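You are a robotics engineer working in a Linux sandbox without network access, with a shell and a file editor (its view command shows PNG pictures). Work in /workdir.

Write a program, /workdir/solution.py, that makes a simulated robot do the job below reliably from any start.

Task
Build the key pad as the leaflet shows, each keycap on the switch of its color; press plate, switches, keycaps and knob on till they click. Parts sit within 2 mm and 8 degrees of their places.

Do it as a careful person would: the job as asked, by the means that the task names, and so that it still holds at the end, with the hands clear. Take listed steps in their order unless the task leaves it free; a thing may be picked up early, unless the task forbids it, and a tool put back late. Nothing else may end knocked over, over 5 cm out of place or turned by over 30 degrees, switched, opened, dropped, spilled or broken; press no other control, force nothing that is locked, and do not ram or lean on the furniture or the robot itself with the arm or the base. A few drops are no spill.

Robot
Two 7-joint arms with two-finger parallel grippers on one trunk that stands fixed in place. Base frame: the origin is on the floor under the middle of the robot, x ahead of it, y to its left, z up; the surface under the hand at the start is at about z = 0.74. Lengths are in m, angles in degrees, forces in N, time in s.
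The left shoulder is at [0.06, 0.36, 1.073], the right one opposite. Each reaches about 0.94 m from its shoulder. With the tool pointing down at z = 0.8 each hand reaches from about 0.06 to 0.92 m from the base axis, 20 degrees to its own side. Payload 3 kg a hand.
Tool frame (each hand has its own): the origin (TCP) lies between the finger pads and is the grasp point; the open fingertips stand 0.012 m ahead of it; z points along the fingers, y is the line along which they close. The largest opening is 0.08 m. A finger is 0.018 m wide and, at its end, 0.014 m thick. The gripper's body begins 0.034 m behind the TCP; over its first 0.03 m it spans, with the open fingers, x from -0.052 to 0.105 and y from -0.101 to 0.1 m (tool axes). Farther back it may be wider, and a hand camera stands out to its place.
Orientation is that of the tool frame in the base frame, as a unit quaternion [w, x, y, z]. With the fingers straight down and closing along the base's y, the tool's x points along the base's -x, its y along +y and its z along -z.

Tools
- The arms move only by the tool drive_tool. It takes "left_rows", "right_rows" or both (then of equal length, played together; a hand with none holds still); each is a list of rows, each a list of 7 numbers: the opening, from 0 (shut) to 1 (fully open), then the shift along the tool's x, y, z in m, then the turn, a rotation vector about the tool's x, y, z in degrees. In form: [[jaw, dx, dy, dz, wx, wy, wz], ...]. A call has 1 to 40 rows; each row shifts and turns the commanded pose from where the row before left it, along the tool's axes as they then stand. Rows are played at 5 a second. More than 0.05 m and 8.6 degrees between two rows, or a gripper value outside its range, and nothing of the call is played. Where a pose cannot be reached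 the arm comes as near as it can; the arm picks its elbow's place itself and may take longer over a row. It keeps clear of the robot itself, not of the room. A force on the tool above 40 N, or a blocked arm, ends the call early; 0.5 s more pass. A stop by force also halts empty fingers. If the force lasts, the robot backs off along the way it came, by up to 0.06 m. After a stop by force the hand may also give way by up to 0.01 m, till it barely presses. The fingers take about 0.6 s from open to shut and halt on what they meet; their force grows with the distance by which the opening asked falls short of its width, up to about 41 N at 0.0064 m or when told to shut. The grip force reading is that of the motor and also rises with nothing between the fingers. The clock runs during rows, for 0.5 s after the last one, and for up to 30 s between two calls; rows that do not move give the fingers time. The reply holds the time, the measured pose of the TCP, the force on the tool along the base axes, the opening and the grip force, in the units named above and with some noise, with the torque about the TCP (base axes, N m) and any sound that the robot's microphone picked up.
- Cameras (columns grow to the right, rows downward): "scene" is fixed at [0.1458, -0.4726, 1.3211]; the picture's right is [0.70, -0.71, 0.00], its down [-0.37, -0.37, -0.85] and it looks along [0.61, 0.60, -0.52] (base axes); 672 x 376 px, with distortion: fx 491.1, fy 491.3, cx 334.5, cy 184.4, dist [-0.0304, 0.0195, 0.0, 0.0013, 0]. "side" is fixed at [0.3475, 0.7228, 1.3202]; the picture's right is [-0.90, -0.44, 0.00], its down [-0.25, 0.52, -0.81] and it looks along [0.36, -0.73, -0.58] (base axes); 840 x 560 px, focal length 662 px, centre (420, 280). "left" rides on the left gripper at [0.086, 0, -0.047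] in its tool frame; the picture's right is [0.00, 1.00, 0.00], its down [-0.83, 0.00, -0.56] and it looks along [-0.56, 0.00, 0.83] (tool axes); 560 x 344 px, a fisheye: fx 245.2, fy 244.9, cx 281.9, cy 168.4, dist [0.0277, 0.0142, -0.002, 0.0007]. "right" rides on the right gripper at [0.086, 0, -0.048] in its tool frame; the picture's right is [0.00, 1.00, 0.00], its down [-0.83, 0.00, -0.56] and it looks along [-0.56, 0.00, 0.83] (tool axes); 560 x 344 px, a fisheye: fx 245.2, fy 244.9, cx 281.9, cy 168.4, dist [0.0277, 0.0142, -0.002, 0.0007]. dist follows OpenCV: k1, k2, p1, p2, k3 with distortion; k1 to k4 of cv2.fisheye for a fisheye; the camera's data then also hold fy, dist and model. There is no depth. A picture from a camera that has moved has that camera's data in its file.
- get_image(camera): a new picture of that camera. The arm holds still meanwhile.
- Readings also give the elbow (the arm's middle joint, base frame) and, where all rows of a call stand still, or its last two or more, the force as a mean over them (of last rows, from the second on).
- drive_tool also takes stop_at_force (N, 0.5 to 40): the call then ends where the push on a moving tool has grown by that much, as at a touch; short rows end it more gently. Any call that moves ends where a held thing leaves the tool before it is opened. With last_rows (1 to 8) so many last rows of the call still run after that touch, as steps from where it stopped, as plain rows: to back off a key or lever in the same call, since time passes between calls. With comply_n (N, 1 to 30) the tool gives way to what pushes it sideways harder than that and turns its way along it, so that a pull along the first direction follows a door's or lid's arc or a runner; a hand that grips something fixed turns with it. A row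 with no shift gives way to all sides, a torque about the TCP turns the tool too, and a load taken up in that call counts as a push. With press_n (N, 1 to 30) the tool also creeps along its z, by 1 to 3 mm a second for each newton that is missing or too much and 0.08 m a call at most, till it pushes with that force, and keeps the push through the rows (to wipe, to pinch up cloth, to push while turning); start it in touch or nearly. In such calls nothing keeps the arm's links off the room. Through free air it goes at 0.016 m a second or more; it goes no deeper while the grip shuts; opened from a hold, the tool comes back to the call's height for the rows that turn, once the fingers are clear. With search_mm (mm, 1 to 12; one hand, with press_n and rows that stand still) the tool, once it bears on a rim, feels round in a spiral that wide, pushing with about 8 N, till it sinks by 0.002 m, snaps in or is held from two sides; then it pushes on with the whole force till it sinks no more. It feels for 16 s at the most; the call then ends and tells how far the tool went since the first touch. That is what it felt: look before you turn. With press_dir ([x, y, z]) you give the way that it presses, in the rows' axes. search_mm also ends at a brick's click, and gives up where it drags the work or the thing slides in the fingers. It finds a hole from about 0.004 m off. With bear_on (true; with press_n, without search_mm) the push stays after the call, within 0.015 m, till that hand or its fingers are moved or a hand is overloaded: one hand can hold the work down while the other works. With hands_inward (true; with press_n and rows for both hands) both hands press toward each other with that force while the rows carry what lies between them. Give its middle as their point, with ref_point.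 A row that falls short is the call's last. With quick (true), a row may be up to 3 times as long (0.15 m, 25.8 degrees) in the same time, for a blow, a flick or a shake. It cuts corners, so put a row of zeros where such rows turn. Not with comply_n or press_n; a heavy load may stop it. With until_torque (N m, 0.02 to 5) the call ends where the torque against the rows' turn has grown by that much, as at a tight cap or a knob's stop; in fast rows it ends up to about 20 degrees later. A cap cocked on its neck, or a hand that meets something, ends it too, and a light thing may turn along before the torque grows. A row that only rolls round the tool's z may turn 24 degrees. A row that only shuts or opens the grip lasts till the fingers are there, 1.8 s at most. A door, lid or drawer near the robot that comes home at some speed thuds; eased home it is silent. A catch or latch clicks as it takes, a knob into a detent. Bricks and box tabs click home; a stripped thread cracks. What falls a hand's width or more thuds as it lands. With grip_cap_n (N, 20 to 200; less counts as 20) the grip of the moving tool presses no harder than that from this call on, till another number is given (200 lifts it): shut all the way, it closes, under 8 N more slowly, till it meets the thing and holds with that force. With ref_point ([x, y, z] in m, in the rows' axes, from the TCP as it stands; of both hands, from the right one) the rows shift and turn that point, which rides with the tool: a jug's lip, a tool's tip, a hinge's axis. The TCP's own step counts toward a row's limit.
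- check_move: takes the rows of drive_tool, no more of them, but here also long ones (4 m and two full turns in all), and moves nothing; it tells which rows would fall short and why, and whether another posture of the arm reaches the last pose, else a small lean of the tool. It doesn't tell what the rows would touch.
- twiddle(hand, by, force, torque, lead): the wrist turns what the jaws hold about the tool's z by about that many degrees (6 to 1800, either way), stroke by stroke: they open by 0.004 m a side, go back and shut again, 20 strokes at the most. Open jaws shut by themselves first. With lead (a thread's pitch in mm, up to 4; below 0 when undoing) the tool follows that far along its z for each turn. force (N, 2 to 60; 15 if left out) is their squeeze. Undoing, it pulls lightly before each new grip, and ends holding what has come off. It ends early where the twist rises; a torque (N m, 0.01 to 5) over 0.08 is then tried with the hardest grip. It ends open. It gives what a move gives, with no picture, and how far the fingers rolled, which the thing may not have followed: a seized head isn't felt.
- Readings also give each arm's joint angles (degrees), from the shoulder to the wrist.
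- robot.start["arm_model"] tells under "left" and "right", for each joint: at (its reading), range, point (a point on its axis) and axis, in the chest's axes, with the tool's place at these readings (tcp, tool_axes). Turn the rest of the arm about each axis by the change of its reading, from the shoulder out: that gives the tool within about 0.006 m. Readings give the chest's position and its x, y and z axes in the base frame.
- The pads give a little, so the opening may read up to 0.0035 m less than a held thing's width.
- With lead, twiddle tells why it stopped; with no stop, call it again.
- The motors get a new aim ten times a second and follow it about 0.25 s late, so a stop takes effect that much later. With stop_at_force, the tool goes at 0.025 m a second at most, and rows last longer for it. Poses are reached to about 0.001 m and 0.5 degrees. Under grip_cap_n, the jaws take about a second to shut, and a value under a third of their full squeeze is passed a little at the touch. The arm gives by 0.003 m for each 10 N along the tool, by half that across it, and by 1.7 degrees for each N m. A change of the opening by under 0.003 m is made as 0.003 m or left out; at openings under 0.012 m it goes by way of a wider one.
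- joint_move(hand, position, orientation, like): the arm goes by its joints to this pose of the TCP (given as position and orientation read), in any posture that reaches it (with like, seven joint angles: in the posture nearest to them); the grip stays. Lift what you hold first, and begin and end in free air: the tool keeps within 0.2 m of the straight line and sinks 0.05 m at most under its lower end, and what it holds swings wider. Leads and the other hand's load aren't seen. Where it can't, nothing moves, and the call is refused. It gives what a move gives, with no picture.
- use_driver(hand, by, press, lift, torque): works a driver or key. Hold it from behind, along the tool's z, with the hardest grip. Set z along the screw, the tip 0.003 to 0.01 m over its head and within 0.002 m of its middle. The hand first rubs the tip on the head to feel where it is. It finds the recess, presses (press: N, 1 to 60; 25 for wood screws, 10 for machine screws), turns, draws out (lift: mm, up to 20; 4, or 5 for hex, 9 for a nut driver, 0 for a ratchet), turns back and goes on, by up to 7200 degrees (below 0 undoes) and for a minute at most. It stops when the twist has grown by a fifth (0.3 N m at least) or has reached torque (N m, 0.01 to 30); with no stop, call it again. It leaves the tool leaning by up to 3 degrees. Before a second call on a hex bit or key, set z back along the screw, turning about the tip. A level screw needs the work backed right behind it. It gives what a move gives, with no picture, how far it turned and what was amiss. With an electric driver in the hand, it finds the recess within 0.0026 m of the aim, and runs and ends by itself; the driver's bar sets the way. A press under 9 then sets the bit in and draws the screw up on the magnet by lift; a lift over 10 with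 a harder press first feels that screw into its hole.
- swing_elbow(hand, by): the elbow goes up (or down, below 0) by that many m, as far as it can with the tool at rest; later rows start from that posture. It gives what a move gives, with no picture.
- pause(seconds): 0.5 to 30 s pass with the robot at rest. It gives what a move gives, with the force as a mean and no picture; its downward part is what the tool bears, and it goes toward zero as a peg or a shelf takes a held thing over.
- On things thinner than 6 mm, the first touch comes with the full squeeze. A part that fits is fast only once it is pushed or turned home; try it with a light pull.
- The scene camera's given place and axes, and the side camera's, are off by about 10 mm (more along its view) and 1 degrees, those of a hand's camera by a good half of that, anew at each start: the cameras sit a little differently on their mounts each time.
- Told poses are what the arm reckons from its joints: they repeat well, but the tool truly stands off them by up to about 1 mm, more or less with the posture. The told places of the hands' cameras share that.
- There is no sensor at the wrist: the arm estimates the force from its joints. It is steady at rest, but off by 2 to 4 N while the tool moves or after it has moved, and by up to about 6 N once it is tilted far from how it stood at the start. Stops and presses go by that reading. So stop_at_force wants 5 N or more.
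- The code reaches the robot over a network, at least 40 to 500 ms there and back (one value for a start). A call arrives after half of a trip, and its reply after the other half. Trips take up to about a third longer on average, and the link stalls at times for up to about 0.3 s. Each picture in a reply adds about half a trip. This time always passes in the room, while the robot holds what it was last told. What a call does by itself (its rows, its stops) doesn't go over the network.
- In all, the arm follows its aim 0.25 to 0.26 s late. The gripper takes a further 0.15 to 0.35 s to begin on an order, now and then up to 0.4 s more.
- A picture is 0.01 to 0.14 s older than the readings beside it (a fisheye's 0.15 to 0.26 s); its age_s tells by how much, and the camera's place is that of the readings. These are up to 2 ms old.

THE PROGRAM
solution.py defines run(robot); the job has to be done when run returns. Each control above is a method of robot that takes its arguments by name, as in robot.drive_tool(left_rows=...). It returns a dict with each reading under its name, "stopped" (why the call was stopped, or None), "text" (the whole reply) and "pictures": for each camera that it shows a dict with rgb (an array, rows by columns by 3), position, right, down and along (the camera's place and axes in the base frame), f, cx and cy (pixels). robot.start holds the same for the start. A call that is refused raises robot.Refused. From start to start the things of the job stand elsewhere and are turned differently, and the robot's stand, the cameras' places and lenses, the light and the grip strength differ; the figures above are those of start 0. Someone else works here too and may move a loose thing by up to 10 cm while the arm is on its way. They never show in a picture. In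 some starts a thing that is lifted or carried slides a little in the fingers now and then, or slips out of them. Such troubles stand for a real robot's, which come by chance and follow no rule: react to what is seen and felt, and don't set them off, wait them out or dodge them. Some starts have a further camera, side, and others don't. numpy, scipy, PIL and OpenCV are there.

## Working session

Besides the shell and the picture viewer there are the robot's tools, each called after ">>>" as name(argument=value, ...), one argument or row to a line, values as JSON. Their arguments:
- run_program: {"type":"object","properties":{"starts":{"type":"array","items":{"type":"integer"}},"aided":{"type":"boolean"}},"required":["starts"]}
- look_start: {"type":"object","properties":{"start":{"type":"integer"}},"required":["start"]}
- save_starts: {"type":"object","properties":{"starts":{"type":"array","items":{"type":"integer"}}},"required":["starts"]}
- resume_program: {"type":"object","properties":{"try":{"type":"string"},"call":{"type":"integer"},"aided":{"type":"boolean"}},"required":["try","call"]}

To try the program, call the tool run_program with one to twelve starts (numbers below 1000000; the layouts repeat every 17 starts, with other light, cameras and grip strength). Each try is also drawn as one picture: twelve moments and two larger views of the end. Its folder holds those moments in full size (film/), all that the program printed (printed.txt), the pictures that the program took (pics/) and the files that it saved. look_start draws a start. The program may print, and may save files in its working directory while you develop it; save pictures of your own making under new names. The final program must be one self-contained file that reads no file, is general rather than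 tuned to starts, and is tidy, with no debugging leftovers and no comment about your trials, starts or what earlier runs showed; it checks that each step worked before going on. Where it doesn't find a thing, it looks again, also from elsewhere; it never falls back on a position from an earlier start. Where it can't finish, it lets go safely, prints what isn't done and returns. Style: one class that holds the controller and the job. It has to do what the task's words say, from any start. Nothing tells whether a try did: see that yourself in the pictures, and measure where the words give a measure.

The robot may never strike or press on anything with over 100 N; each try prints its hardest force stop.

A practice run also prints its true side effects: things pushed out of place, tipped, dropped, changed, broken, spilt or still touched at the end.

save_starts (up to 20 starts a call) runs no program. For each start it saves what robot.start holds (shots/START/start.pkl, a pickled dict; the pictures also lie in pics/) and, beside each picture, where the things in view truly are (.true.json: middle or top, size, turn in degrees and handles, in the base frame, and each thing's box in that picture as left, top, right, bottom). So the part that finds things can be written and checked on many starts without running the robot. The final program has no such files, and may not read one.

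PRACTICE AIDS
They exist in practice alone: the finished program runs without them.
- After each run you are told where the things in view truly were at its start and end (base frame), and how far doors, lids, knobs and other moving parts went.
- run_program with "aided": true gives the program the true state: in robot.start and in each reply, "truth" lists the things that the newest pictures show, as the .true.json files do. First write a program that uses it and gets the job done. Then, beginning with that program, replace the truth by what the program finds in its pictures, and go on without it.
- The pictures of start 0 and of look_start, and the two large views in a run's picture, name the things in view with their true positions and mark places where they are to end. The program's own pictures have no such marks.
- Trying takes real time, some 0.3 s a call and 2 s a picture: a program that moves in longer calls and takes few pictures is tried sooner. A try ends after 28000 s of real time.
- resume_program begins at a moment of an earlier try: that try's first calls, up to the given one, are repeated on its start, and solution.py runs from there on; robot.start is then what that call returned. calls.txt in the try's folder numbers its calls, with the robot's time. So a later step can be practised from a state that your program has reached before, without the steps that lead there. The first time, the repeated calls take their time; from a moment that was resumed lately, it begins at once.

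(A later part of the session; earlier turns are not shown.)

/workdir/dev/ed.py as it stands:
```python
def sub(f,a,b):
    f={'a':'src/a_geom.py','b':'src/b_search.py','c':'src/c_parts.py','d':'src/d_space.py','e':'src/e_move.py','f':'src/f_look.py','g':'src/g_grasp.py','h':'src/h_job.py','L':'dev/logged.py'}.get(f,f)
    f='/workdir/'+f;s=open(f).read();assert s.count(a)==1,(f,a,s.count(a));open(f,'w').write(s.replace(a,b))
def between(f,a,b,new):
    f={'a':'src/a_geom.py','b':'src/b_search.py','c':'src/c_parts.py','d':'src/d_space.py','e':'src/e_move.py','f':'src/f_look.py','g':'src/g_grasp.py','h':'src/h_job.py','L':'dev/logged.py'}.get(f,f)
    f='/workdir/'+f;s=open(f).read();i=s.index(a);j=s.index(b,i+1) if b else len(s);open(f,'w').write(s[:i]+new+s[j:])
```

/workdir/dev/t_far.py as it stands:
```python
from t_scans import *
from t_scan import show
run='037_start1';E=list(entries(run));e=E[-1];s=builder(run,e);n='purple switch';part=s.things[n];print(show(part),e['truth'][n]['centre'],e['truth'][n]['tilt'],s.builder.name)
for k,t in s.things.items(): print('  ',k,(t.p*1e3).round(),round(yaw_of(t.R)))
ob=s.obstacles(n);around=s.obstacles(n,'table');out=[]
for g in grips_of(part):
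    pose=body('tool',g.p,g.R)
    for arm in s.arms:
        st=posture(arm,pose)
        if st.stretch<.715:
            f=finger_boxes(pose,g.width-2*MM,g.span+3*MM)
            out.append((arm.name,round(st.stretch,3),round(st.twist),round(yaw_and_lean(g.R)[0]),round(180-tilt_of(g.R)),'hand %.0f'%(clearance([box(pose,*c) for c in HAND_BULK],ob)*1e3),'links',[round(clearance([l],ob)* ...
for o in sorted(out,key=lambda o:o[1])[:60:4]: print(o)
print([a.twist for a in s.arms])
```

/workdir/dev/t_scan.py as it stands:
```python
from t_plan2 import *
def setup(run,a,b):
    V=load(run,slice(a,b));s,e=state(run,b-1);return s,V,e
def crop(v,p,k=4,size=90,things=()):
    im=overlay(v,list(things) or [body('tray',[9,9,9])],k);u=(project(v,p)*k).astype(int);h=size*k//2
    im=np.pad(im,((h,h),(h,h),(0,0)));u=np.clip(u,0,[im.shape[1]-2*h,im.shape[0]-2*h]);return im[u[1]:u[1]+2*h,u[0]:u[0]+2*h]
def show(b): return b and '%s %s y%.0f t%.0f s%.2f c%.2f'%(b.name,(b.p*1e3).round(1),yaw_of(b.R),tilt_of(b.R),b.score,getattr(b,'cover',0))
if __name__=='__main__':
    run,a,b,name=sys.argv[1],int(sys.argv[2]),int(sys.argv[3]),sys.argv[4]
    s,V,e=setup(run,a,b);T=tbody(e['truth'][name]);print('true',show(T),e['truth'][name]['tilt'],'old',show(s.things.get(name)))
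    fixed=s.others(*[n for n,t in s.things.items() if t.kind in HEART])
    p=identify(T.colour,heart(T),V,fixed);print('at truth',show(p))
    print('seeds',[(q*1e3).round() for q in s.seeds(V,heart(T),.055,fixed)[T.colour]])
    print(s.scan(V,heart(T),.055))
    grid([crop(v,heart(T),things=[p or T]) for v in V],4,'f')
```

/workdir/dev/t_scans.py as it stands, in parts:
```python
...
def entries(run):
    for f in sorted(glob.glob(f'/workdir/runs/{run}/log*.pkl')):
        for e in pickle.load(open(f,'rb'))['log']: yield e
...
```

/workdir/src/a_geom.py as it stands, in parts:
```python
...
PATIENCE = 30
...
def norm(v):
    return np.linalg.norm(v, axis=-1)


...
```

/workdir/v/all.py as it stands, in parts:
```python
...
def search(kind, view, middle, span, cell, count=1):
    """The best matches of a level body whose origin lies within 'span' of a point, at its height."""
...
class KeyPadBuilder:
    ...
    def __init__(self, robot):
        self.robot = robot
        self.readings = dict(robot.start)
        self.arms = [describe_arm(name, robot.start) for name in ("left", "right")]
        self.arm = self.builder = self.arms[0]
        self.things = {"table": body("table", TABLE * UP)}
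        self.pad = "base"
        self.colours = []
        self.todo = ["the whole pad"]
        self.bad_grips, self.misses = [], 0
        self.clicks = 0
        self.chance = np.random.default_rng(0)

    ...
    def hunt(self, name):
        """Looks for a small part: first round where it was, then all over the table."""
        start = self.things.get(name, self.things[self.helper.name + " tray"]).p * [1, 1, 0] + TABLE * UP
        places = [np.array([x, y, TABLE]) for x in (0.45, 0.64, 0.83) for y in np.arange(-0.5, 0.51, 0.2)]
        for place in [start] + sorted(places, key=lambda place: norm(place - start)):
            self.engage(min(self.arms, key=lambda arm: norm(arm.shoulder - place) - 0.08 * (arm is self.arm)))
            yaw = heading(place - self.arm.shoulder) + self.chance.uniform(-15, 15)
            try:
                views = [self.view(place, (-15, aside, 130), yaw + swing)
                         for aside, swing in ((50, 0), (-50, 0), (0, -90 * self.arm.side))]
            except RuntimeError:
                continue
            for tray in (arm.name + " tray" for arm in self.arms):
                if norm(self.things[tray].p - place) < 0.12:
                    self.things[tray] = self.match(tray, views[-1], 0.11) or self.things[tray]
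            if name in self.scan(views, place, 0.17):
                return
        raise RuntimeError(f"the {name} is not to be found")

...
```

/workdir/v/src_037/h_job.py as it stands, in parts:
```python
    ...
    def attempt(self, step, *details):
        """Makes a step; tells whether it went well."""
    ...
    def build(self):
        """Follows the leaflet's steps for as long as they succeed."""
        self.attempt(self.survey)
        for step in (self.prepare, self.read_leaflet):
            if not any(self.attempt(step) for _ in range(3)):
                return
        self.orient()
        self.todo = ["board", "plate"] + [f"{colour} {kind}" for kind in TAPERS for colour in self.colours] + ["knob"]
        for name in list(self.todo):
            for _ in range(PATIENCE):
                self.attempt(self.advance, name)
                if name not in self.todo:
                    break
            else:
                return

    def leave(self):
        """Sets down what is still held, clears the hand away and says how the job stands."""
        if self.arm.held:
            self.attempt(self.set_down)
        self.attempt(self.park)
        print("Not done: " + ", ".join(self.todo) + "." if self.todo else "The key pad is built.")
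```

```bash
cd /workdir/dev && python t_far.py; sed -n 90,330p ../src/a_geom.py
```

```text
purple switch [845.5  -4.7 751.5] y-12 t138 s0.93 c0.53 [0.841, -0.003, 0.747] 140 right
   table [  0.   0. 739.] 0
   leaflet [ 571. -113.  740.] 90
   left tray [710.  95. 739.] 0
   right tray [ 700. -328.  742.] 176
   plate [738. -82. 764.] -10
   red keycap [700.  83. 743.] 30
   orange keycap [631. 165. 743.] -20
   yellow keycap [638. 124. 742.] 0
   green keycap [638.  80. 742.] 0
   blue keycap [638.  36. 743.] 0
   purple keycap [730.  -6. 737.] -92
   knob [699. 153. 743.] 60
   purple switch [845.  -5. 751.] -12
('left', np.float64(0.687), -137, 170, 42, 'hand -24', 'links', [11, -39, 30], 'fing 3.2 low -2.9')
('left', np.float64(0.689), -137, 170, 42, 'hand -21', 'links', [12, -38, 30], 'fing 6.2 low -2.0')
('left', np.float64(0.691), -142, 170, 36, 'hand -17', 'links', [30, -38, 30], 'fing 5.1 low -1.5')
('left', np.float64(0.692), -138, 170, 42, 'hand -19', 'links', [14, -38, 30], 'fing 10.1 low -0.5')
('left', np.float64(0.693), -142, 170, 36, 'hand -17', 'links', [30, -39, 30], 'fing 5.1 low -2.8')
('left', np.float64(0.693), -138, 170, 42, 'hand -12', 'links', [21, -35, 30], 'fing 17.1 low 6.5')
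('left', np.float64(0.694), -138, 170, 42, 'hand -16', 'links', [16, -37, 30], 'fing 14.1 low 2.2')
('left', np.float64(0.695), -138, 170, 42, 'hand -13', 'links', [19, -36, 30], 'fing 17.1 low 5.3')
('left', np.float64(0.696), -138, 170, 42, 'hand -14', 'links', [18, -36, 30], 'fing 17.1 low 4.2')
('right', np.float64(0.697), 104, 170, 42, 'hand -21', 'links', [-7, -47, 7], 'fing 6.2 low -0.8')
('right', np.float64(0.698), 104, 170, 42, 'hand -21', 'links', [-9, -48, 4], 'fing 6.2 low -2.0')
('left', np.float64(0.699), -145, 170, 36, 'hand -7', 'links', [30, -39, 30], 'fing 18.8 low 6.7')
('right', np.float64(0.699), 105, 170, 42, 'hand -15', 'links', [-7, -46, 5], 'fing 12.1 low 3.2')
('right', np.float64(0.7), 114, 170, 36, 'hand -17', 'links', [-11, -47, 4], 'fing 5.1 low -1.5')
('right', np.float64(0.7), 106, 170, 42, 'hand -14', 'links', [-7, -45, 4], 'fing 14.1 low 4.5')
[array([-209.,  119.]), array([-119.,  209.])]
    return np.degrees(np.arctan2(way[1], way[0]))


def tilt_of(matrix):
    return np.degrees(np.arccos(np.clip(matrix[2, 2], -1, 1)))


def wrap(degrees, period=360):
    return (degrees + period / 2) % period - period / 2


def norm(v):
    return np.linalg.norm(v, axis=-1)


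def unit(v):
    return v / (norm(v)[..., None] + 1e-12)


def body(kind, p, R=np.eye(3), colour=None):
    """A thing with a pose. Its load is what is fixed to it, given in its frame."""
    return Record(kind=kind, p=np.array(p, float), R=np.array(R, float), colour=colour, score=0.0, edges=0, load=[],
                  name=f"{colour} {kind}" if colour else kind)


def placed(thing, frame):
    """A copy of a body that is given in a frame, in the axes that the frame is given in."""
    return body(thing.kind, frame.p + frame.R @ thing.p, frame.R @ thing.R, thing.colour)


def relative(thing, frame):
    """A copy of a body, given in a frame."""
    return body(thing.kind, (thing.p - frame.p) @ frame.R, frame.R.T @ thing.R, thing.colour)


def raised(pose, height):
    return body(pose.kind, pose.p + height * UP, pose.R, pose.colour)


def with_load(thing):
    return [thing] + [placed(part, thing) for part in thing.load]


def slab(x, y, z0, z1, at=(0, 0)):
    return (at[0] - x, at[1] - y, z0), (at[0] + x, at[1] + y, z1)


# The boxes (mm) that a body fills.
BULK = {"table": [slab(1500, 1500, -100, 0)],
        "tray": [slab(104.6, 89.6, 0, 4)] + [slab(2.3, 89.6, 0, 9.2, (s * 102.3, 0)) for s in (-1, 1)]
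                + [slab(104.6, 2.3, 0, 9.2, (0, s * 87.3)) for s in (-1, 1)],
        "ribs": [slab(22.5, 3, 0, 13, at) for at in product((-48, 48), (-50, -29.5, 29.5, 50))],
        "base": [slab(73, 37, 0, 14.5)] + [slab(3, 3, 14.5, 29, post / MM) for post in POSTS],
        "board": [slab(66, 29, -2, 0), slab(7, 7, 0, 7, SHAFT / MM), slab(3, 3, 7, 21, SHAFT / MM)],
        "plate": [slab(66, 29, -3, 0)],
        "switch": [slab(7.8, 7.8, 0, 11), slab(2.2, 2.2, 11, 15)],
        "keycap": [slab(9, 9, 0, 9.9)],
        "knob": [slab(10.2, 10.2, 0, 16.5)]}


def box(frame, low, high):
    """A box given by two corners (mm) in a frame: its middle, its axes and its half sizes."""
    low, high = np.array(low) * MM, np.array(high) * MM
    return frame.p + frame.R @ ((low + high) / 2), frame.R, np.abs(high - low) / 2


def boxes_of(*things):
    boxes = []
    for thing in things:
        if thing.kind == "leaflet":
            sheet = body("sheet", thing.p, thing.R @ turn([-LEAFLET_LEAN, 0, 0]))
            boxes += [box(sheet, (-215, -4, 0), (215, 10, 300)), box(sheet, (-215, 0, 0), (215, 110, 200))]
        else:
            boxes += [box(thing, *corners) for corners in BULK[thing.kind]]
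    return boxes


def stack(boxes):
    return tuple(np.array(column) for column in zip(*boxes))


def hidden(eye, points, boxes):
    """Which points the boxes hide from the eye; a box that is only grazed hides nothing."""
    if not boxes:
        return np.zeros(len(points), bool)
    middles, R, half = stack(boxes)
    half, R = half[..., None] - 0.5 * MM, R.transpose(0, 2, 1)
    start, way = R @ (eye - middles)[..., None], R @ (points - eye).T + 1e-12
    a, b = (-half - start) / way, (half - start) / way
    enter, leave = np.minimum(a, b).max(1), np.maximum(a, b).min(1)
    return ((enter < leave) & (enter < 1 - MM / norm(points - eye)) & (leave > 0)).any(0)


def blinds(tool, opening):
    """The boxes of the gripper that stand in its camera's view."""
    g = opening / 2 / MM
    return [box(tool, *slab(33, 102, -100, -33))] + [
        box(tool, (-w, s * (g + a), z0), (w, s * (g + b), z1)) for s in (-1, 1)
        for w, a, b, z0, z1 in ((10.5, 0, 15.5, -8.5, 13.5), (12.5, 5.5, 32, -40, -6))]


# ---------------------------------------------------------------------------- cameras

def make_view(picture):
    """A picture with its camera; 'light' is the picture in linear brightness."""
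    u, _, vt = np.linalg.svd(np.array([picture["right"], picture["down"], picture["along"]], float).T)
    rgb = np.asarray(picture["rgb"], np.float32) / 255
    view = Record(told_p=np.array(picture["position"], float), told_R=u @ vt, rgb=rgb,
                  f=np.array([picture["f"], picture.get("fy", picture["f"])]),
                  c=np.array([picture["cx"], picture["cy"]]),
                  k=np.array(picture.get("dist", np.zeros(5)), float),
                  fisheye=picture.get("model") == "fisheye",
                  light=cv2.GaussianBlur(rgb ** 2.2, (0, 0), 0.6), blocks=[], features={})
    set_mount(view, np.zeros(6))
    return view


def set_mount(view, mount):
    """Corrects the camera's told place by a shift and a turn in its own axes."""
    view.p = view.told_p + view.told_R @ mount[:3]
    view.R = view.told_R @ turn(mount[3:])


def project(view, points):
    q = (np.asarray(points) - view.p) @ view.R
    k = view.k
    if view.fisheye:
        r = np.hypot(q[..., 0], q[..., 1]) + 1e-12
        t = np.arctan2(r, q[..., 2])
        s = t * t
        flat = q[..., :2] * (t * (1 + s * (k[0] + s * (k[1] + s * (k[2] + s * k[3])))) / r)[..., None]
    else:
        depth = np.maximum(q[..., 2], 1e-3)
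        x, y = np.clip(q[..., 0] / depth, -2, 2), np.clip(q[..., 1] / depth, -2, 2)
        s = x * x + y * y
        g = np.maximum(1 + s * (k[0] + s * (k[1] + s * k[4])), 0.8)
        flat = np.stack([x * g + 2 * k[2] * x * y + k[3] * (s + 2 * x * x),
                         y * g + k[2] * (s + 2 * y * y) + 2 * k[3] * x * y], -1)
    return flat * view.f + view.c


def in_picture(view, uv, margin=4):
    rows, cols = view.rgb.shape[:2]
    ok = (uv[..., 0] > margin) & (uv[..., 0] < cols - margin) & (uv[..., 1] > margin) & (uv[..., 1] < rows - margin)
    if view.fisheye:
        ok &= norm((uv - view.c) / view.f) < 1.12 - margin / view.f[0]
    return ok


def sample(image, uv):
    """The image's values at an array of pixel positions, rows by columns by 2."""
    return cv2.remap(image, uv.astype(np.float32), None, cv2.INTER_CUBIC, borderMode=cv2.BORDER_REPLICATE)


# ---------------------------------------------------------------------------- fitting edges

def square(middle, width, depth, z, count, share=0.7):
    """Points along the sides of a level rectangle (mm), with their outward normals."""
    points, normals = [], []
    for n, a, b in (((1, 0), width, depth), ((-1, 0), width, depth), ((0, 1), depth, width), ((0, -1), depth, width)):
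        along = np.linspace(-share, share, count)[:, None] * b / 2 * np.array([-n[1], n[0], 0])
        points.append(middle + (along + np.array([n[0] * a / 2, n[1] * a / 2, z])) * MM)
        normals.append(np.tile([n[0], n[1], 0.0], (count, 1)))
    return np.vstack(points), np.vstack(normals)


def ring(middle, radius, z, count):
    a = np.arange(count) * 2 * np.pi / count
    normals = np.c_[np.cos(a), np.sin(a), 0 * a]
    return middle + (radius * normals + z * UP) * MM, normals


def join(pieces):
    return tuple(np.concatenate(column) for column in zip(*pieces))


def level_edges(points, normals, keep=slice(None)):
    """Level edges as (points, tangents, the way out of the body)."""
    return points[keep], np.cross(UP, normals)[keep], normals[keep]


def taper_corners(foot, top, z0, z1):
    signs = np.array([[1, -1], [1, 1], [-1, 1], [-1, -1]]) / 2
    return np.r_[np.c_[signs * foot, [z0] * 4], np.c_[signs * top, [z1] * 4]] * MM


def taper_outline(eye, corners, count=7):
    """The edges of a square taper that lie on its outline as seen from the eye."""
    low, high = corners[:4], corners[4:]
    sides = unit(np.cross(np.roll(low, -1, 0) - low, high - low))
    edges = []
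    for i in range(4):
        j = (i + 1) % 4
        edges += [(low[i], low[j], sides[i], -UP), (high[i], high[j], sides[i], UP),
                  (low[j], high[j], sides[i], sides[j])]
    pieces = [(np.zeros((0, 3)),) * 3]
    for a, b, n1, n2 in edges:
        if (n1 @ (eye - a) > 0) != (n2 @ (eye - a) > 0) and norm(b - a) > 2.5 * MM:
            steps = np.linspace(0.15, 0.85, count) if norm(b - a) > 9 * MM else np.linspace(0.3, 0.7, 3)
            points = a + steps[:, None] * (b - a)
            pieces.append((points, np.tile(unit(b - a), (len(steps), 1)), np.tile(n1 + n2, (len(steps), 1))))
    return join(pieces)


def edges_of(thing, view):
    """The edges of a body that a view shows well, by cue: {cue: (points, tangents, ways out)}."""
    eye = (view.p - thing.p) @ thing.R

    def away(points, normals):
        return ((eye - points) * normals).sum(1) < 0

    if thing.kind == "plate":
        filled = [part.p for part in thing.load if part.kind != "board"]
        holes = [square(middle, size, size, 0, 4, 0.6) for middle, size in zip([*KEYS, SHAFT], [14.3] * 6 + [14.7])
                 if all(norm((middle - p)[:2]) > 5 * MM for p in filled)]
        points, normals = join([square(0 * UP, 132, 58, 0, 20, 0.9)] + [(p, -n) for p, n in holes])
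        return {"any": level_edges(points, normals, away(points, normals))}
    if thing.kind == "board":
        middles = KEYS * [0.996, 0.994, 0] - [0.15 * MM, 0, 0]
        return {"line": level_edges(*join([square(k, 11.93, 11.93, 0.4, 4, 0.6) for k in middles]))}
    if thing.kind == "base":
        length, width, height, fillet = BASE_SHAPE
        brass, level = COLLAR if thing.load else FLANGE
        points, normals = square(0 * UP, length - 2 * fillet, width - 2 * fillet, height - fillet, 24, 0.85)
        beyond = away(points, normals)
        graze = np.cross(np.cross(UP, normals), points - eye)
        points = points + unit(graze) * np.sign((graze * normals).sum(1))[:, None] * fillet * MM
        rings, out = join([ring(post, brass / 2, level, 20) for post in POSTS])
        behind = (unit((rings - eye) * [1, 1, 0]) * out).sum(1) > 0.6
        return {"dark": level_edges(points, normals, beyond),
                "brass": level_edges(rings, out, ~behind)}
    if thing.kind == "tray":
        points, normals = square(0 * UP, *TRAY_SHAPE, 24, 0.88)
        return {"grey": level_edges(points, normals, away(points, normals))}
    if thing.kind == "leaflet":
        points, normals = square(np.array([0, 148.5, 0]) * MM, 420, 297, 0, 40, 0.96)
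        sheet = turn([np.pi / 2 - LEAFLET_LEAN, 0, 0]).T
        return {"grey": tuple(column @ sheet for column in level_edges(points, normals, points[:, 1] < 0.1))}
    if thing.kind == "knob":
        radius, height, side = KNOB_SHAPE
        pieces, reach = [], np.hypot(*eye[:2])
```

```bash
cd /workdir && cat dev/logged.py; cat dev/tr.sh; cat dev/t_scans.py; grep -c slipped runs/037_start*/printed.txt; cat v/sa.txt
```

```text
import pickle,time,traceback,functools
np.set_printoptions(suppress=True,linewidth=170,precision=2)
def tbody(t):
    n=t['name'];p=np.array(t['centre'],float);R=rot('z',t['yaw'])
    if n=='switch plate': p[2]=t['foot_top_z'][1];return body('plate',p,R)
    if n=='pad circuit board': p[2]-=.0098;return body('board',p,R)
    p[2]=t['foot_top_z'][0]
    if n=='pad base': return body('base',p,R)
    if n=='volume knob': return body('knob',p,R)
    return body(n.split()[1],p,R,n.split()[0])
def show(b,tag=''): print('  ',tag,b.name,b.p*1e3,'yaw %.1f tilt %.1f score %.2f'%(yaw_of(b.R),tilt_of(b.R),b.score),flush=True)
class Spy:
    def __init__(s,robot,owner): s.r=robot;s.o=owner;s.start=robot.start;s.Refused=robot.Refused;s.n=0
    def __getattr__(s,k):
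        def f(**kw):
            r=getattr(s.r,k)(**kw);s.n+=1;s.o.note(r);return r
        return f
class Logged(KeyPadBuilder):
    def __init__(s,robot):
        s.log=[];s.truth={};s.tag='';s.lines=[];s.depth=0;super().__init__(Spy(robot,s));s.note(robot.start)
    def note(s,r):
        for t in r.get('truth',[]) or []: s.truth[tbody(t).name]=t
    def say(s,*a):
        s.lines.append('%4d %4d %5.0f '%(s.robot.n,len(s.log),s.readings['t'])+'  '*s.depth+' '.join(map(str,a)))
    def state(s): return pickle.loads(pickle.dumps(dict(things=s.things,held=s.arm.held,pad=s.pad,colours=s.colours,todo=s.todo,arms={a.name:(a.mount,a.level,a.jaw) for a in s.arms},builder=s.builder.name,arm=s.arm.name,readings={k:v for k,v in s.readings.items() if k!='pictures'})))
    def look(s):
        r=s.call('get_image',camera=s.arm.name);pic=r['pictures'][s.arm.name]
        s.log.append(dict(tag=s.tag,picture=pic,tool=s.tool(),width=s.width(),mount=s.arm.mount.copy(),truth=dict(s.truth),t=s.readings['t'],call=s.robot.n,**s.state()))
        return s.hand_view(pic)
    def play(s,poses,rest,**kw):
        try: return super().play(poses,rest,**kw)
        finally:
            r=s.readings;h=[l[:40] for l in r['text'].splitlines() if l.startswith('heard')]
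            s.say('.',s.arm.name[0],len(poses),s.tool().p*1e3,'F',s.force().round(1),'w%.1f'%(s.width()*1e3),h or '',(r['stopped'] or '')[:60])
    def call(s,control,**kw):
        r=super().call(control,**kw)
        if control not in('drive_tool','get_image'): s.say('*',control,kw.get('hand'),np.array(s.readings[s.arm.name+'_joint angles']).round(),'->',np.array(r[s.arm.name+'_joint angles']).round(),(np.array(r[s.arm.name+'_position'])-s.tool().p)*1e3)
        return r
    def attempt(s,step,*a):
        import io,contextlib
        with contextlib.redirect_stdout(io.StringIO()) as o: r=super().attempt(step,*a)
        o=o.getvalue()
        if step!=s.recover:
            s.same=s.same+1 if o and o==s.last else 0;s.last=o
        if o and not s.same: print(s.robot.n,o.replace('Trouble: the ','').strip())
        if s.same>3 or s.robot.n>s.cap: raise KeyError('repeats')
        return r
    same=0;last='';cap=1400
    def save(s):
        for k in range(0,max(len(s.log),1),40): pickle.dump(dict(log=s.log[k:k+40],mounts={a.name:a.mount for a in s.arms}),open('log%02d.pkl'%(k//40),'wb'))
        open('trace.txt','w').write('\n'.join(s.lines)+'\n')
def brief(x):
    if isinstance(x,Record) and hasattr(x,'kind'): return '<%s %s y%.1f t%.1f s%.2f>'%(x.name,x.p*1e3,yaw_of(x.R),tilt_of(x.R),x.score)
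    if isinstance(x,Record) and hasattr(x,'span'): return '<grip %s sq%d c%.1f o%.1f %s y%.0f l%.0f>'%(x.arm.name,x.square,x.cost,x.span*1e3,x.pose.p*1e3,yaw_and_lean(x.pose.R)[0],180-tilt_of(x.pose.R))
    if isinstance(x,Record): return getattr(x,'name','<>')
    if isinstance(x,(list,tuple)): return '['+', '.join(map(brief,x))+']'
    if callable(x): return 'f'
    if isinstance(x,float): return '%.4g'%x
    if isinstance(x,np.ndarray): return str(x*1e3)
    return str(x)
def traced(name):
    f=getattr(KeyPadBuilder,name)
    def g(s,*a,**k):
        quiet=name in('plan_grip','plan_drop','track','match','check_hold','scan','is_seated','plan_drag')
        if not quiet: s.say('>',name,brief(a));s.tag=name
        s.depth+=1;t0=time.process_time()
        try: r=f(s,*a,**k)
        except Exception as e: s.depth-=1;s.say('!',name,repr(e));raise
        s.depth-=1;extra=''
        if name in('track','locate','calibrate'): extra=brief(s.things[a[0]])
        if name=='calibrate': extra+=' mount %s %s'%(s.arm.mount[:3]*1e3,np.degrees(s.arm.mount[3:]))
        if name=='scan': extra=''.join('\n'+' '*24+brief(s.things[n])+(' true %s t%d'%((tbody(s.truth[n]).p-s.things[n].p)*1e3,s.truth[n]['tilt']) if n in s.truth else '') for n in r)
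        if name in('pick','check_hold'):
            h=s.arm.held;extra=brief(h)
            if name=='check_hold' and h.name in s.truth: extra+=' true %s t%d'%((tbody(s.truth[h.name]).p-s.tool().p)@s.tool().R*1e3,s.truth[h.name]['tilt'])
        if quiet or extra or r is not None: s.say('<',name,a[0] if quiet and a and isinstance(a[0],str) else '',brief(r) if name not in('scan','locate','calibrate','inspect') else '',extra,'(%.1fs)'%(time.process_time()-t0))
        return r
    return g
for _n in 'survey match track locate calibrate read_leaflet scan inspect hunt plan_grip plan_drop pick take set_down push press feel_in check_hold line_up insert is_seated drag plan_drag move_base make_room finish recover review'.split():
    if hasattr(KeyPadBuilder,_n): setattr(Logged,_n,traced(_n))
#!/bin/bash
# tr.sh run [from-call] [lines] [m]  (m: with motion lines)
f=/workdir/runs/$1/trace.txt
awk -v a=${2:-0} '{ if ($1 ~ /^[0-9]+$/) on=($1>=a); if (on) print }' $f | if [ -z "$4" ]; then grep -v ' \. [lr] '; else cat; fi | grep -v '< plan_grip' | sed -E 's/ +/ /g' | cut -c1-190 | head -${3:-40}
"""t_scans.py out runs: replays logged scans; records all candidates and the outcome against the truth"""
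from t_plan2 import *
import re,fake,tl
G=KeyPadBuilder.scan.__globals__;real=G['identify']
def scans(run):
    out=[];ctx='';n=0
    for l in open(f'/workdir/runs/{run}/trace.txt'):
        m=re.match(r'\s*(\d+)\s+(\d+)\s+\d+\s+([<>!]) (\w+)(.*)',l)
        if not m: continue
        if m[3]=='>' and m[4] in('inspect','hunt','calibrate'):
            if m[4]!='calibrate': name=re.search(r'\[([a-z ]+)',m[5])[1];ctx=m[4];n=0
            else: cal=True
        if m[3]=='<' and m[4]=='calibrate': out.append((int(m[2]),8,None)) if 'tray' in m[5] else 0;skip=int(m[2])
        if m[3]=='<' and m[4]=='scan' and int(m[2])!=skip:
            n+=1
            if ctx=='inspect' or n<3: out.append((int(m[2]),2 if ctx=='inspect' else 3,name))
    return out
def entries(run):
    for f in sorted(glob.glob(f'/workdir/runs/{run}/log*.pkl')):
        for e in pickle.load(open(f,'rb'))['log']: yield e
def builder(run,e):
    s=KeyPadBuilder(Fake(int(run.split('start')[1])%17));s.things=e['things'];s.pad=e['pad'];s.colours=e['colours'];s.todo=e['todo']
    for a in s.arms:
        a.mount[:],a.level,a.jaw=e['arms'][a.name]
        if a.name==e['builder']: s.builder=a
        else: s.helper=a
    s.arm=[a for a in s.arms if a.name==e['arm']][0];s.arm.held=e['held'];s.readings=dict(e['readings']);return s
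def viewof(e,mount):
    v=make_view(e['picture']);set_mount(v,mount);v.tool=e['tool'];v.blocks=blinds(v.tool,e['width']);return v
if __name__=='__main__':
  rec=[]
  for run in sys.argv[2:]:
    mounts=pickle.load(open(f'/workdir/runs/{run}/log00.pkl','rb'))['mounts'];todo={k:(n,name) for k,n,name in scans(run) if k<170};last=[];seen={};t0=time.time()
    for k,e in enumerate(entries(run),1):
        last=(last+[e])[-8:]
        if k>170: break
        if k not in todo: continue
        n,name=todo[k];seen[name]=seen.get(name,0)+1
        if seen[name]>4: continue
        s=builder(run,e);V=[viewof(x,mounts[x['arm']]) for x in last[-n:]];T={a:tbody(t) for a,t in e['truth'].items()};T={a:b for a,b in T.items() if b.kind in HEART}
        mid={a:np.array(e['truth'][a]['centre']) for a in T}
        if n==8: s.things[s.arm.name+' tray'].p[2]=.739;middle,span=s.things[s.arm.name+' tray'].p,.2;s.things['table'].p[2]=.739
        elif n==2: middle,span=heart(s.things[name]),.055
        else: middle,span=V[2].tool.p+V[2].tool.R@np.array([10,0,130])*MM,.17
        cands=[]
        def spy(c,spot,views,others):
            p=real(c,spot,views,others)
            if p:
                near=min(mid,key=lambda a:norm(mid[a]-heart(p))+.003*(a!=p.name))
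                cands.append(dict(name=p.name,score=p.score,cover=p.cover,tilt=tilt_of(p.R),near=near,d=norm(mid[near]-heart(p))*1e3,ttilt=e['truth'][near]['tilt'],p=heart(p),edges=p.edges,loose=near in s.todo))
            return p
        G['identify']=spy;t1=time.time();found=s.scan(V,middle,span)
        ghosts=[a for a in found if a not in mid or norm(mid[a]-heart(s.things[a]))>.006]
        wrong=[a for a in found if a not in ghosts and abs(tilt_of(s.things[a].R)-e['truth'][a]['tilt'])>20]
        missed=[a for a in mid if a in (s.todo if n<8 or len(s.todo)>1 else mid) and a not in found and norm((mid[a]-middle)[:2])<{2:.02,3:.1,8:.13}[n]]
        rec.append(dict(run=run,k=k,n=n,name=name,cands=cands,found=found,ghosts=ghosts,missed=missed,wrong=wrong,t=time.time()-t1))
        if ghosts or missed or wrong: print(run,k-n,k,name,'ghost' if ghosts else '',ghosts or '','missed' if missed else '',missed or '','tilt' if wrong else '',wrong or '',flush=True)
    print(run,'done',len(rec),'%.0fs'%(time.time()-t0),flush=True);pickle.dump(rec,open(f'/workdir/v/{sys.argv[1]}.pkl','wb'))
runs/037_start0/printed.txt:1
runs/037_start1/printed.txt:1
runs/037_start10/printed.txt:1
runs/037_start12/printed.txt:0
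runs/037_start14/printed.txt:0
runs/037_start3/printed.txt:0
runs/037_start5/printed.txt:1
runs/037_start9/printed.txt:2
037_start1 32 40 None     tilt ['purple keycap']
037_start1 80 83 orange switch ghost ['purple switch']    
037_start1 done 21 133s
037_start3 61 64 blue switch     tilt ['red keycap']
037_start3 done 30 122s
```

```bash
cd /workdir && cat > dev/t_slips.py <<'E'
import sys,re,glob,pickle
from t_scans import *
for run in sys.argv[1:]:
    L=open(f'/workdir/runs/{run}/trace.txt').read().splitlines();ev=[]
    for i,l in enumerate(L):
        if 'left the tool' in l:
            nm=[re.search(r'the (.*) has slipped',x) for x in L[i:i+4]];nm=[m[1] for m in nm if m]
            prev=[x for x in L[max(0,i-12):i] if ' > ' in x][-1:] 
            ev.append((int(l.split()[1]),nm[0] if nm else None,re.search(r'\[(.*?)\]',l)[1],prev[0].split('>')[1][:30] if prev else ''))
    if not ev: continue
    E=[(e['truth'],e['things'].get(e['pad']).p) for e in entries(run)]
    for k,n,p,ctx in ev:
        p=np.array(p.split(),float);t=[T[n] for T,_ in E[k:k+12] if n in T]
        if not t: print(run,n,'?');continue
        c=np.array(t[-1]['centre'])*1e3
        print(run,n,p.round(),ctx,'->',c.round(),'d %.0f'%norm((c-p)[:2]),'tilt',t[-1]['tilt'],'pad',(E[min(k,len(E)-1)][1]*1e3).round())
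E
cd dev && python t_slips.py $(ls ../runs | grep -E '^03[3-9]')
```

```text
033_start2 board [726. 264. 796.]  line_up [] -> [667. 123. 770.] d 153 tilt 0 pad [666. 122. 740.]
033_start2 blue switch [692. 110. 812.]  line_up [] -> [686. 129. 768.] d 20 tilt 0 pad [666. 122. 765.]
033_start2 green keycap [626. 125. 820.]  line_up [] -> [625. 130. 778.] d 5 tilt 0 pad [667. 123. 765.]
033_start6 plate [ 674. -206.  798.]  line_up [] -> [711. -88. 797.] d 124 tilt 0 pad [711. -96. 739.]
034_start2 None ?
034_start2 None ?
034_start2 None ?
034_start2 None ?
034_start4 None ?
034_start4 None ?
034_start4 None ?
034_start8 None ?
034_start8 None ?
034_start8 None ?Traceback (most recent call last):
  File "/workdir/dev/t_slips.py", line 4, in <module>
    L=open(f'/workdir/runs/{run}/trace.txt').read().splitlines();ev=[]
      ~~~~^^^^^^^^^^^^^^^^^^^^^^^^^^^^^^^^^^
FileNotFoundError: [Errno 2] No such file or directory: '/workdir/runs/036_start0/trace.txt'
```

```bash
cd /workdir/dev && python t_slips.py $(ls ../runs | grep -E '^03[789]') 2>&1 | tail -20; grep -h -B14 -A3 'left the tool' ../runs/037_start1/trace.txt | cut -c1-170 | sed -E 's/ +/ /g'
```

```text
037_start0 red keycap [617. -40. 808.]  line_up [] -> [695. 107. 776.] d 166 tilt 0 pad [654. 103. 764.]
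037_start1 None ?
037_start1 purple switch [741. -73. 837.]  line_up [] -> [841.  -3. 747.] d 122 tilt 140 pad [738. -82. 764.]
037_start10 purple switch [676.  56. 819.]  set_down [] -> [ 660. -161.  747.] d 218 tilt 103 pad [691. -82. 764.]
037_start5 plate [ 704. -264.  788.]  pick [plate, <grip right sq1  -> [648. -75. 763.] d 197 tilt 0 pad [647. -74. 739.]
037_start9 plate [ 758. -416.  790.]  pick [plate, <grip right sq1  -> [ 714. -222.  763.] d 199 tilt 0 pad [ 714. -223.  740.]
037_start9 green keycap [ 673. -199.  840.]  set_down [] -> [ 792. -191.  745.] d 120 tilt 180 pad [ 713. -217.  764.]
038_start0 None ?
 <yellow switch [800.61 135.6 742.83] y57.5 t0.0 s0.67> true [-0.61 0.4 1.17] t0
 <blue switch [748.14 152.91 743.11] y28.9 t0.0 s0.67> true [-0.14 0.09 0.89] t0
 <purple switch [784.29 82.25 745.16] y0.3 t0.0 s0.68> true [ 0.71 -1.25 -1.16] t0 (2.2s)
 168 42 374 < inspect (2.3s)
 168 42 374 < plan_grip yellow switch <grip left sq0 c30.9 o23.6 [795.16 139.07 764.31] y-32 l22> (0.1s)
 168 42 374 < plan_grip yellow switch <grip left sq0 c30.9 o23.6 [795.16 139.07 764.31] y-32 l22> (0.1s)
 168 42 374 > pick [yellow switch, <grip left sq0 c30.9 o23.6 [795.16 139.07 764.31] y-32 l22>, [<>, <>]]
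 169 42 380 . l 5 [795.4 139.1 797. ] F [ 0.4 -0.2 0.1] w23.5 
 171 43 382 . l 5 [794.1 139.4 776.9] F [-0.2 -0.3 0.1] w23.5 
 172 43 384 . l 1 [795.2 139.8 776.9] F [0.4 0.4 0.7] w23.5 
 173 43 387 . l 11 [795.6 139. 760.6] F [-0.7 0.6 2.4] w23.3 stopped in row 12 (left hand): the force on the tool changed
 174 43 388 . l 3 [795.7 139.1 759.7] F [0.8 0.5 8. ] w23.5 
 175 43 390 . l 2 [794. 139.1 761.8] F [1.1 1.3 0. ] w23.5 
 176 43 392 . l 2 [795. 139.4 766.9] F [-0. -0.3 0.7] w23.5 
 177 43 393 . l 0 [794.9 139.3 768.1] F [-0.4 -0.3 1.7] w11.5 stopped in row 2 (left hand): the held thing left the tool; 
 178 43 395 . l 0 [794.9 139.4 768.1] F [ 0.1 -0.5 0.2] w23.3 
 178 43 395 ! pick RuntimeError('the fingers have not taken hold of the yellow switch')
 178 43 395 ! take RuntimeError('the fingers have not taken hold of the yellow switch')
--
 513 95 1225 < plan_grip purple switch <grip right sq1 c0.7 o23.6 [709.19 35.73 763.1 ] y90 l0> (0.0s)
 513 95 1225 < plan_grip purple switch <grip right sq1 c0.7 o23.6 [709.19 35.73 763.1 ] y90 l0> (0.1s)
 513 95 1225 > pick [purple switch, <grip right sq1 c0.7 o23.6 [709.19 35.73 763.1 ] y90 l0>, [<>, <>]]
 514 95 1240 . r 3 [709.7 36.1 795.2] F [ 1.2 -1.1 0.6] w23.5 
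 516 96 1242 . r 5 [709.5 36. 774. ] F [ 1.1 -0.7 2.1] w23.5 
 517 96 1246 . r 11 [709.9 35.9 756.3] F [-0.6 -2.4 6.1] w23.8 
 518 96 1247 . r 2 [709.8 35.7 760.1] F [ 1. -0.9 -0.1] w23.5 
 519 96 1248 . r 1 [709.5 35.8 763.2] F [ 0.8 -0.2 -0.4] w23.5 
 520 96 1250 . r 0 [709.5 35.8 763.2] F [ 0.8 -0.2 -0.5] w13.0 
 521 96 1253 . r 5 [709.4 35.7 787.4] F [ 0.4 -1.6 0. ] w13.0 
 522 96 1254 . r 0 [709.4 35.7 787.3] F [ 0.5 -1.6 -0. ] w12.5 
 522 96 1254 < pick None <purple switch [-0.27 0. 19.2 ] y-90.0 t179.9 s0.00> (0.1s)
 522 96 1254 > insert []
 522 96 1254 > line_up []
 523 96 1258 . r 19 [741.1 -73.1 836.9] F [ 0.8 0.4 -0.5] w0.0 stopped in row 16 (right hand): the held thing left the tool
 523 96 1258 ! line_up RuntimeError('the purple switch has slipped out of the fingers')
 523 96 1258 ! insert RuntimeError('the purple switch has slipped out of the fingers')
 523 96 1258 > recover []
```

```bash
cd /workdir/dev && python - <<'E'
import re
s=open('t_slips.py').read()
s=s.replace("c=np.array(t[-1]['centre'])*1e3","t=[x for x in t if x['centre']!=E[k-1][0][n]['centre']] or t;t=t[:1];c=np.array(t[-1]['centre'])*1e3").replace("if not t: print(run,n,'?');continue","if not t: continue")
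s=s.replace("    L=open(","    if not glob.glob(f'/workdir/runs/{run}/log*.pkl') or not glob.glob(f'/workdir/runs/{run}/trace.txt'): continue\n    L=open(")
open('t_slips.py','w').write(s)
E
python t_slips.py $(ls ../runs | grep -E '^0(2[7-9]|3[0-9])') 2>&1 | tail -30;  grep -h -B8 -A3 'left the tool' ../runs/037_start10/trace.txt | cut -c1-170 | sed -E 's/ +/ /g' | tail -14; cat ../v/sa.txt
```

```text
033_start2 board [726. 264. 796.]  line_up [] -> [732. 274. 768.] d 12 tilt 6 pad [666. 122. 740.]
033_start2 blue switch [692. 110. 812.]  line_up [] -> [700.  85. 773.] d 26 tilt 75 pad [666. 122. 765.]
033_start2 green keycap [626. 125. 820.]  line_up [] -> [612.  93. 745.] d 35 tilt 0 pad [667. 123. 765.]
033_start6 plate [ 674. -206.  798.]  line_up [] -> [ 685. -227.  751.] d 23 tilt 19 pad [711. -96. 739.]
037_start0 red keycap [617. -40. 808.]  line_up [] -> [603. -38. 749.] d 14 tilt 180 pad [654. 103. 764.]
037_start1 purple switch [741. -73. 837.]  line_up [] -> [841.  -3. 747.] d 122 tilt 140 pad [738. -82. 764.]
037_start10 purple switch [676.  56. 819.]  set_down [] -> [616. 104. 751.] d 77 tilt 125 pad [691. -82. 764.]
037_start5 plate [ 704. -264.  788.]  pick [plate, <grip right sq1  -> [ 704. -265.  757.] d 1 tilt 0 pad [647. -74. 739.]
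037_start9 plate [ 758. -416.  790.]  pick [plate, <grip right sq1  -> [ 814. -234.  797.] d 191 tilt 0 pad [ 714. -223.  740.]
037_start9 green keycap [ 673. -199.  840.]  set_down [] -> [ 644. -176.  745.] d 36 tilt 180 pad [ 713. -217.  764.]
 449 78 1026 . l 5 [647.5 168.5 761.5] F [-0.9 0.9 1.1] w23.6 stopped in row 4 (left hand): the force on the tool changed 
 450 78 1027 . l 1 [647.1 169.6 762.6] F [-0.5 0.9 -0.3] w23.6 
 451 78 1030 . l 0 [647.1 169.6 762.6] F [-0.4 0.8 -0.4] w13.0 
 452 78 1032 . l 5 [647.1 168.8 786.7] F [-0.3 0.4 -0.5] w13.0 
 453 78 1034 . l 0 [647.1 168.8 786.7] F [-0.4 0.4 -0.5] w12.7 
 453 78 1034 < pick None <purple switch [ 0.06 0. 19.2 ] y-90.0 t179.7 s0.00> (0.1s)
 453 78 1034 > set_down []
 453 78 1034 < plan_drop <tool [683.99 25.94 763.29] y76.7 t180.0 s0.00> (0.6s)
 454 78 1038 . l 18 [676.4 56.3 819. ] F [-0.9 -0.1 -1.1] w0.0 stopped in row 15 (left hand): the held thing left the tool;
 454 78 1038 ! set_down RuntimeError('the purple switch has slipped out of the fingers')
 454 78 1038 > recover []
 454 78 1038 > take [purple switch]
037_start1 32 40 None     tilt ['purple keycap']
037_start1 80 83 orange switch ghost ['purple switch']    
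037_start1 done 21 133s
037_start3 61 64 blue switch     tilt ['red keycap']
037_start3 done 30 122s
037_start10 80 83 purple switch   missed ['purple switch']  
```

```bash
cd /workdir/dev && cat ed.py t_dbg.py; python - <<'E'
from ed import *
between('h','''        for name in list(self.todo):
''','''    def leave(self):''','''        for name in list(self.todo):
            self.patience = PATIENCE
            while name in self.todo:
                if self.patience <= 0:
                    return
                self.patience -= 1
                self.attempt(self.advance, name)

''')
sub('f','''        raise RuntimeError(f"the {name} is not to be found")''','''        self.patience -= PATIENCE / 4
        raise RuntimeError(f"the {name} is not to be found")''')
sub('e','''        self.clicks = 0
''','''        self.clicks, self.patience = 0, PATIENCE
''')
E
sed -n 50,75p ../src/h_job.py
```

```text
def sub(f,a,b):
    f={'a':'src/a_geom.py','b':'src/b_search.py','c':'src/c_parts.py','d':'src/d_space.py','e':'src/e_move.py','f':'src/f_look.py','g':'src/g_grasp.py','h':'src/h_job.py','L':'dev/logged.py'}.get(f,f)
    f='/workdir/'+f;s=open(f).read();assert s.count(a)==1,(f,a,s.count(a));open(f,'w').write(s.replace(a,b))
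def between(f,a,b,new):
    f={'a':'src/a_geom.py','b':'src/b_search.py','c':'src/c_parts.py','d':'src/d_space.py','e':'src/e_move.py','f':'src/f_look.py','g':'src/g_grasp.py','h':'src/h_job.py','L':'dev/logged.py'}.get(f,f)
    f='/workdir/'+f;s=open(f).read();i=s.index(a);j=s.index(b,i+1) if b else len(s);open(f,'w').write(s[:i]+new+s[j:])
"""t_dbg.py run a b name: all candidates of the name's colour in a scan round its true place"""
from t_scans import *
from t_scan import show,crop
ims=[]
for arg in sys.argv[1:]:
    run,a,b,name=arg.split(':');a,b=int(a),int(b);run=run if '_' in run else '037_start'+run
    E=[e for i,e in zip(range(b),entries(run)) if i>=a];e=E[-1];s=builder(run,e);m=pickle.load(open(f'/workdir/runs/{run}/log00.pkl','rb'))['mounts']
    V=[viewof(x,m[x['arm']]) for x in E];T=e['truth'][name];c=np.array(T['centre'])-[0,0,.001];col=tbody(T).colour;print(arg,c*1e3,T['tilt'],'old',show(s.things.get(name)));got=[]
    def spy(k,spot,views,others):
        p=real(k,spot,views,others)
        if k==col: print('    seed',((spot-c)*1e3).round(),show(p),p and ((heart(p)-c)*1e3).round());got.append(p)
        return p
    G['identify']=spy;print('  ',s.scan(V,c,.055))
    near=min([p for p in got if p] or [body('knob',c)],key=lambda p:norm(heart(p)-c))
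    ims+=[cv2.resize(crop(v,c,k=3,size=80,things=[near]),(240,240)) for v in V[:3]]+[np.zeros((240,240,3),np.uint8)]*(3-len(V))
grid(ims,6,'f')
            if step != self.recover:
                self.attempt(self.recover)
            return False

    def build(self):
        """Follows the leaflet's steps for as long as they succeed."""
        self.attempt(self.survey)
        for step in (self.prepare, self.read_leaflet):
            if not any(self.attempt(step) for _ in range(3)):
                return
        self.orient()
        self.todo = ["board", "plate"] + [f"{colour} {kind}" for kind in TAPERS for colour in self.colours] + ["knob"]
        for name in list(self.todo):
            self.patience = PATIENCE
            while name in self.todo:
                if self.patience <= 0:
                    return
                self.patience -= 1
                self.attempt(self.advance, name)

    def leave(self):
        """Sets down what is still held, clears the hand away and says how the job stands."""
        if self.arm.held:
            self.attempt(self.set_down)
        self.attempt(self.park)
        print("Not done: " + ", ".join(self.todo) + "." if self.todo else "The key pad is built.")
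```

```bash
cd /workdir/dev && python t_dbg.py "10:80:83:purple switch" "1:80:83:purple switch" "1:80:83:purple keycap" 2>&1 | tail -40; cat ../v/sa.txt
```

```text
10:80:83:purple switch [616. 104. 750.] 125 old purple switch [676.3  56.4 743. ] y148 t0 s0.00 c0.00
   ['yellow keycap', 'green keycap']
1:80:83:purple switch [785.  81. 751.] 0 old purple switch [785.8  79.9 741.2] y89 t0 s0.75 c0.00
    seed [ 1. -1. -2.] purple switch [784.8  81.7 744.3] y0 t2 s0.79 c0.72 [-0.  0.  1.]
   ['orange switch', 'purple switch']
1:80:83:purple keycap [730.  -5. 744.] 0 old purple keycap [731.   -5.4 736.8] y-3 t0 s0.82 c0.00
    seed [ 1. -0. -2.] purple keycap [729.5  -3.8 740.5] y-2 t5 s0.96 c0.69 [-0.  1.  2.]
    seed [ 1. 38. 30.] purple switch [728.6  27.  779.1] y-88 t135 s0.41 c0.25 [-0. 38. 29.]
   ['purple keycap']
037_start1 32 40 None     tilt ['purple keycap']
037_start1 80 83 orange switch ghost ['purple switch']    
037_start1 done 21 133s
037_start3 61 64 blue switch     tilt ['red keycap']
037_start3 done 30 122s
037_start10 80 83 purple switch   missed ['purple switch']  
037_start10 83 86 purple switch ghost ['orange keycap']    
037_start10 done 57 166s
037_start14 25 28 red switch     tilt ['red keycap']
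037_start14 32 34 yellow switch ghost ['orange switch']    
```

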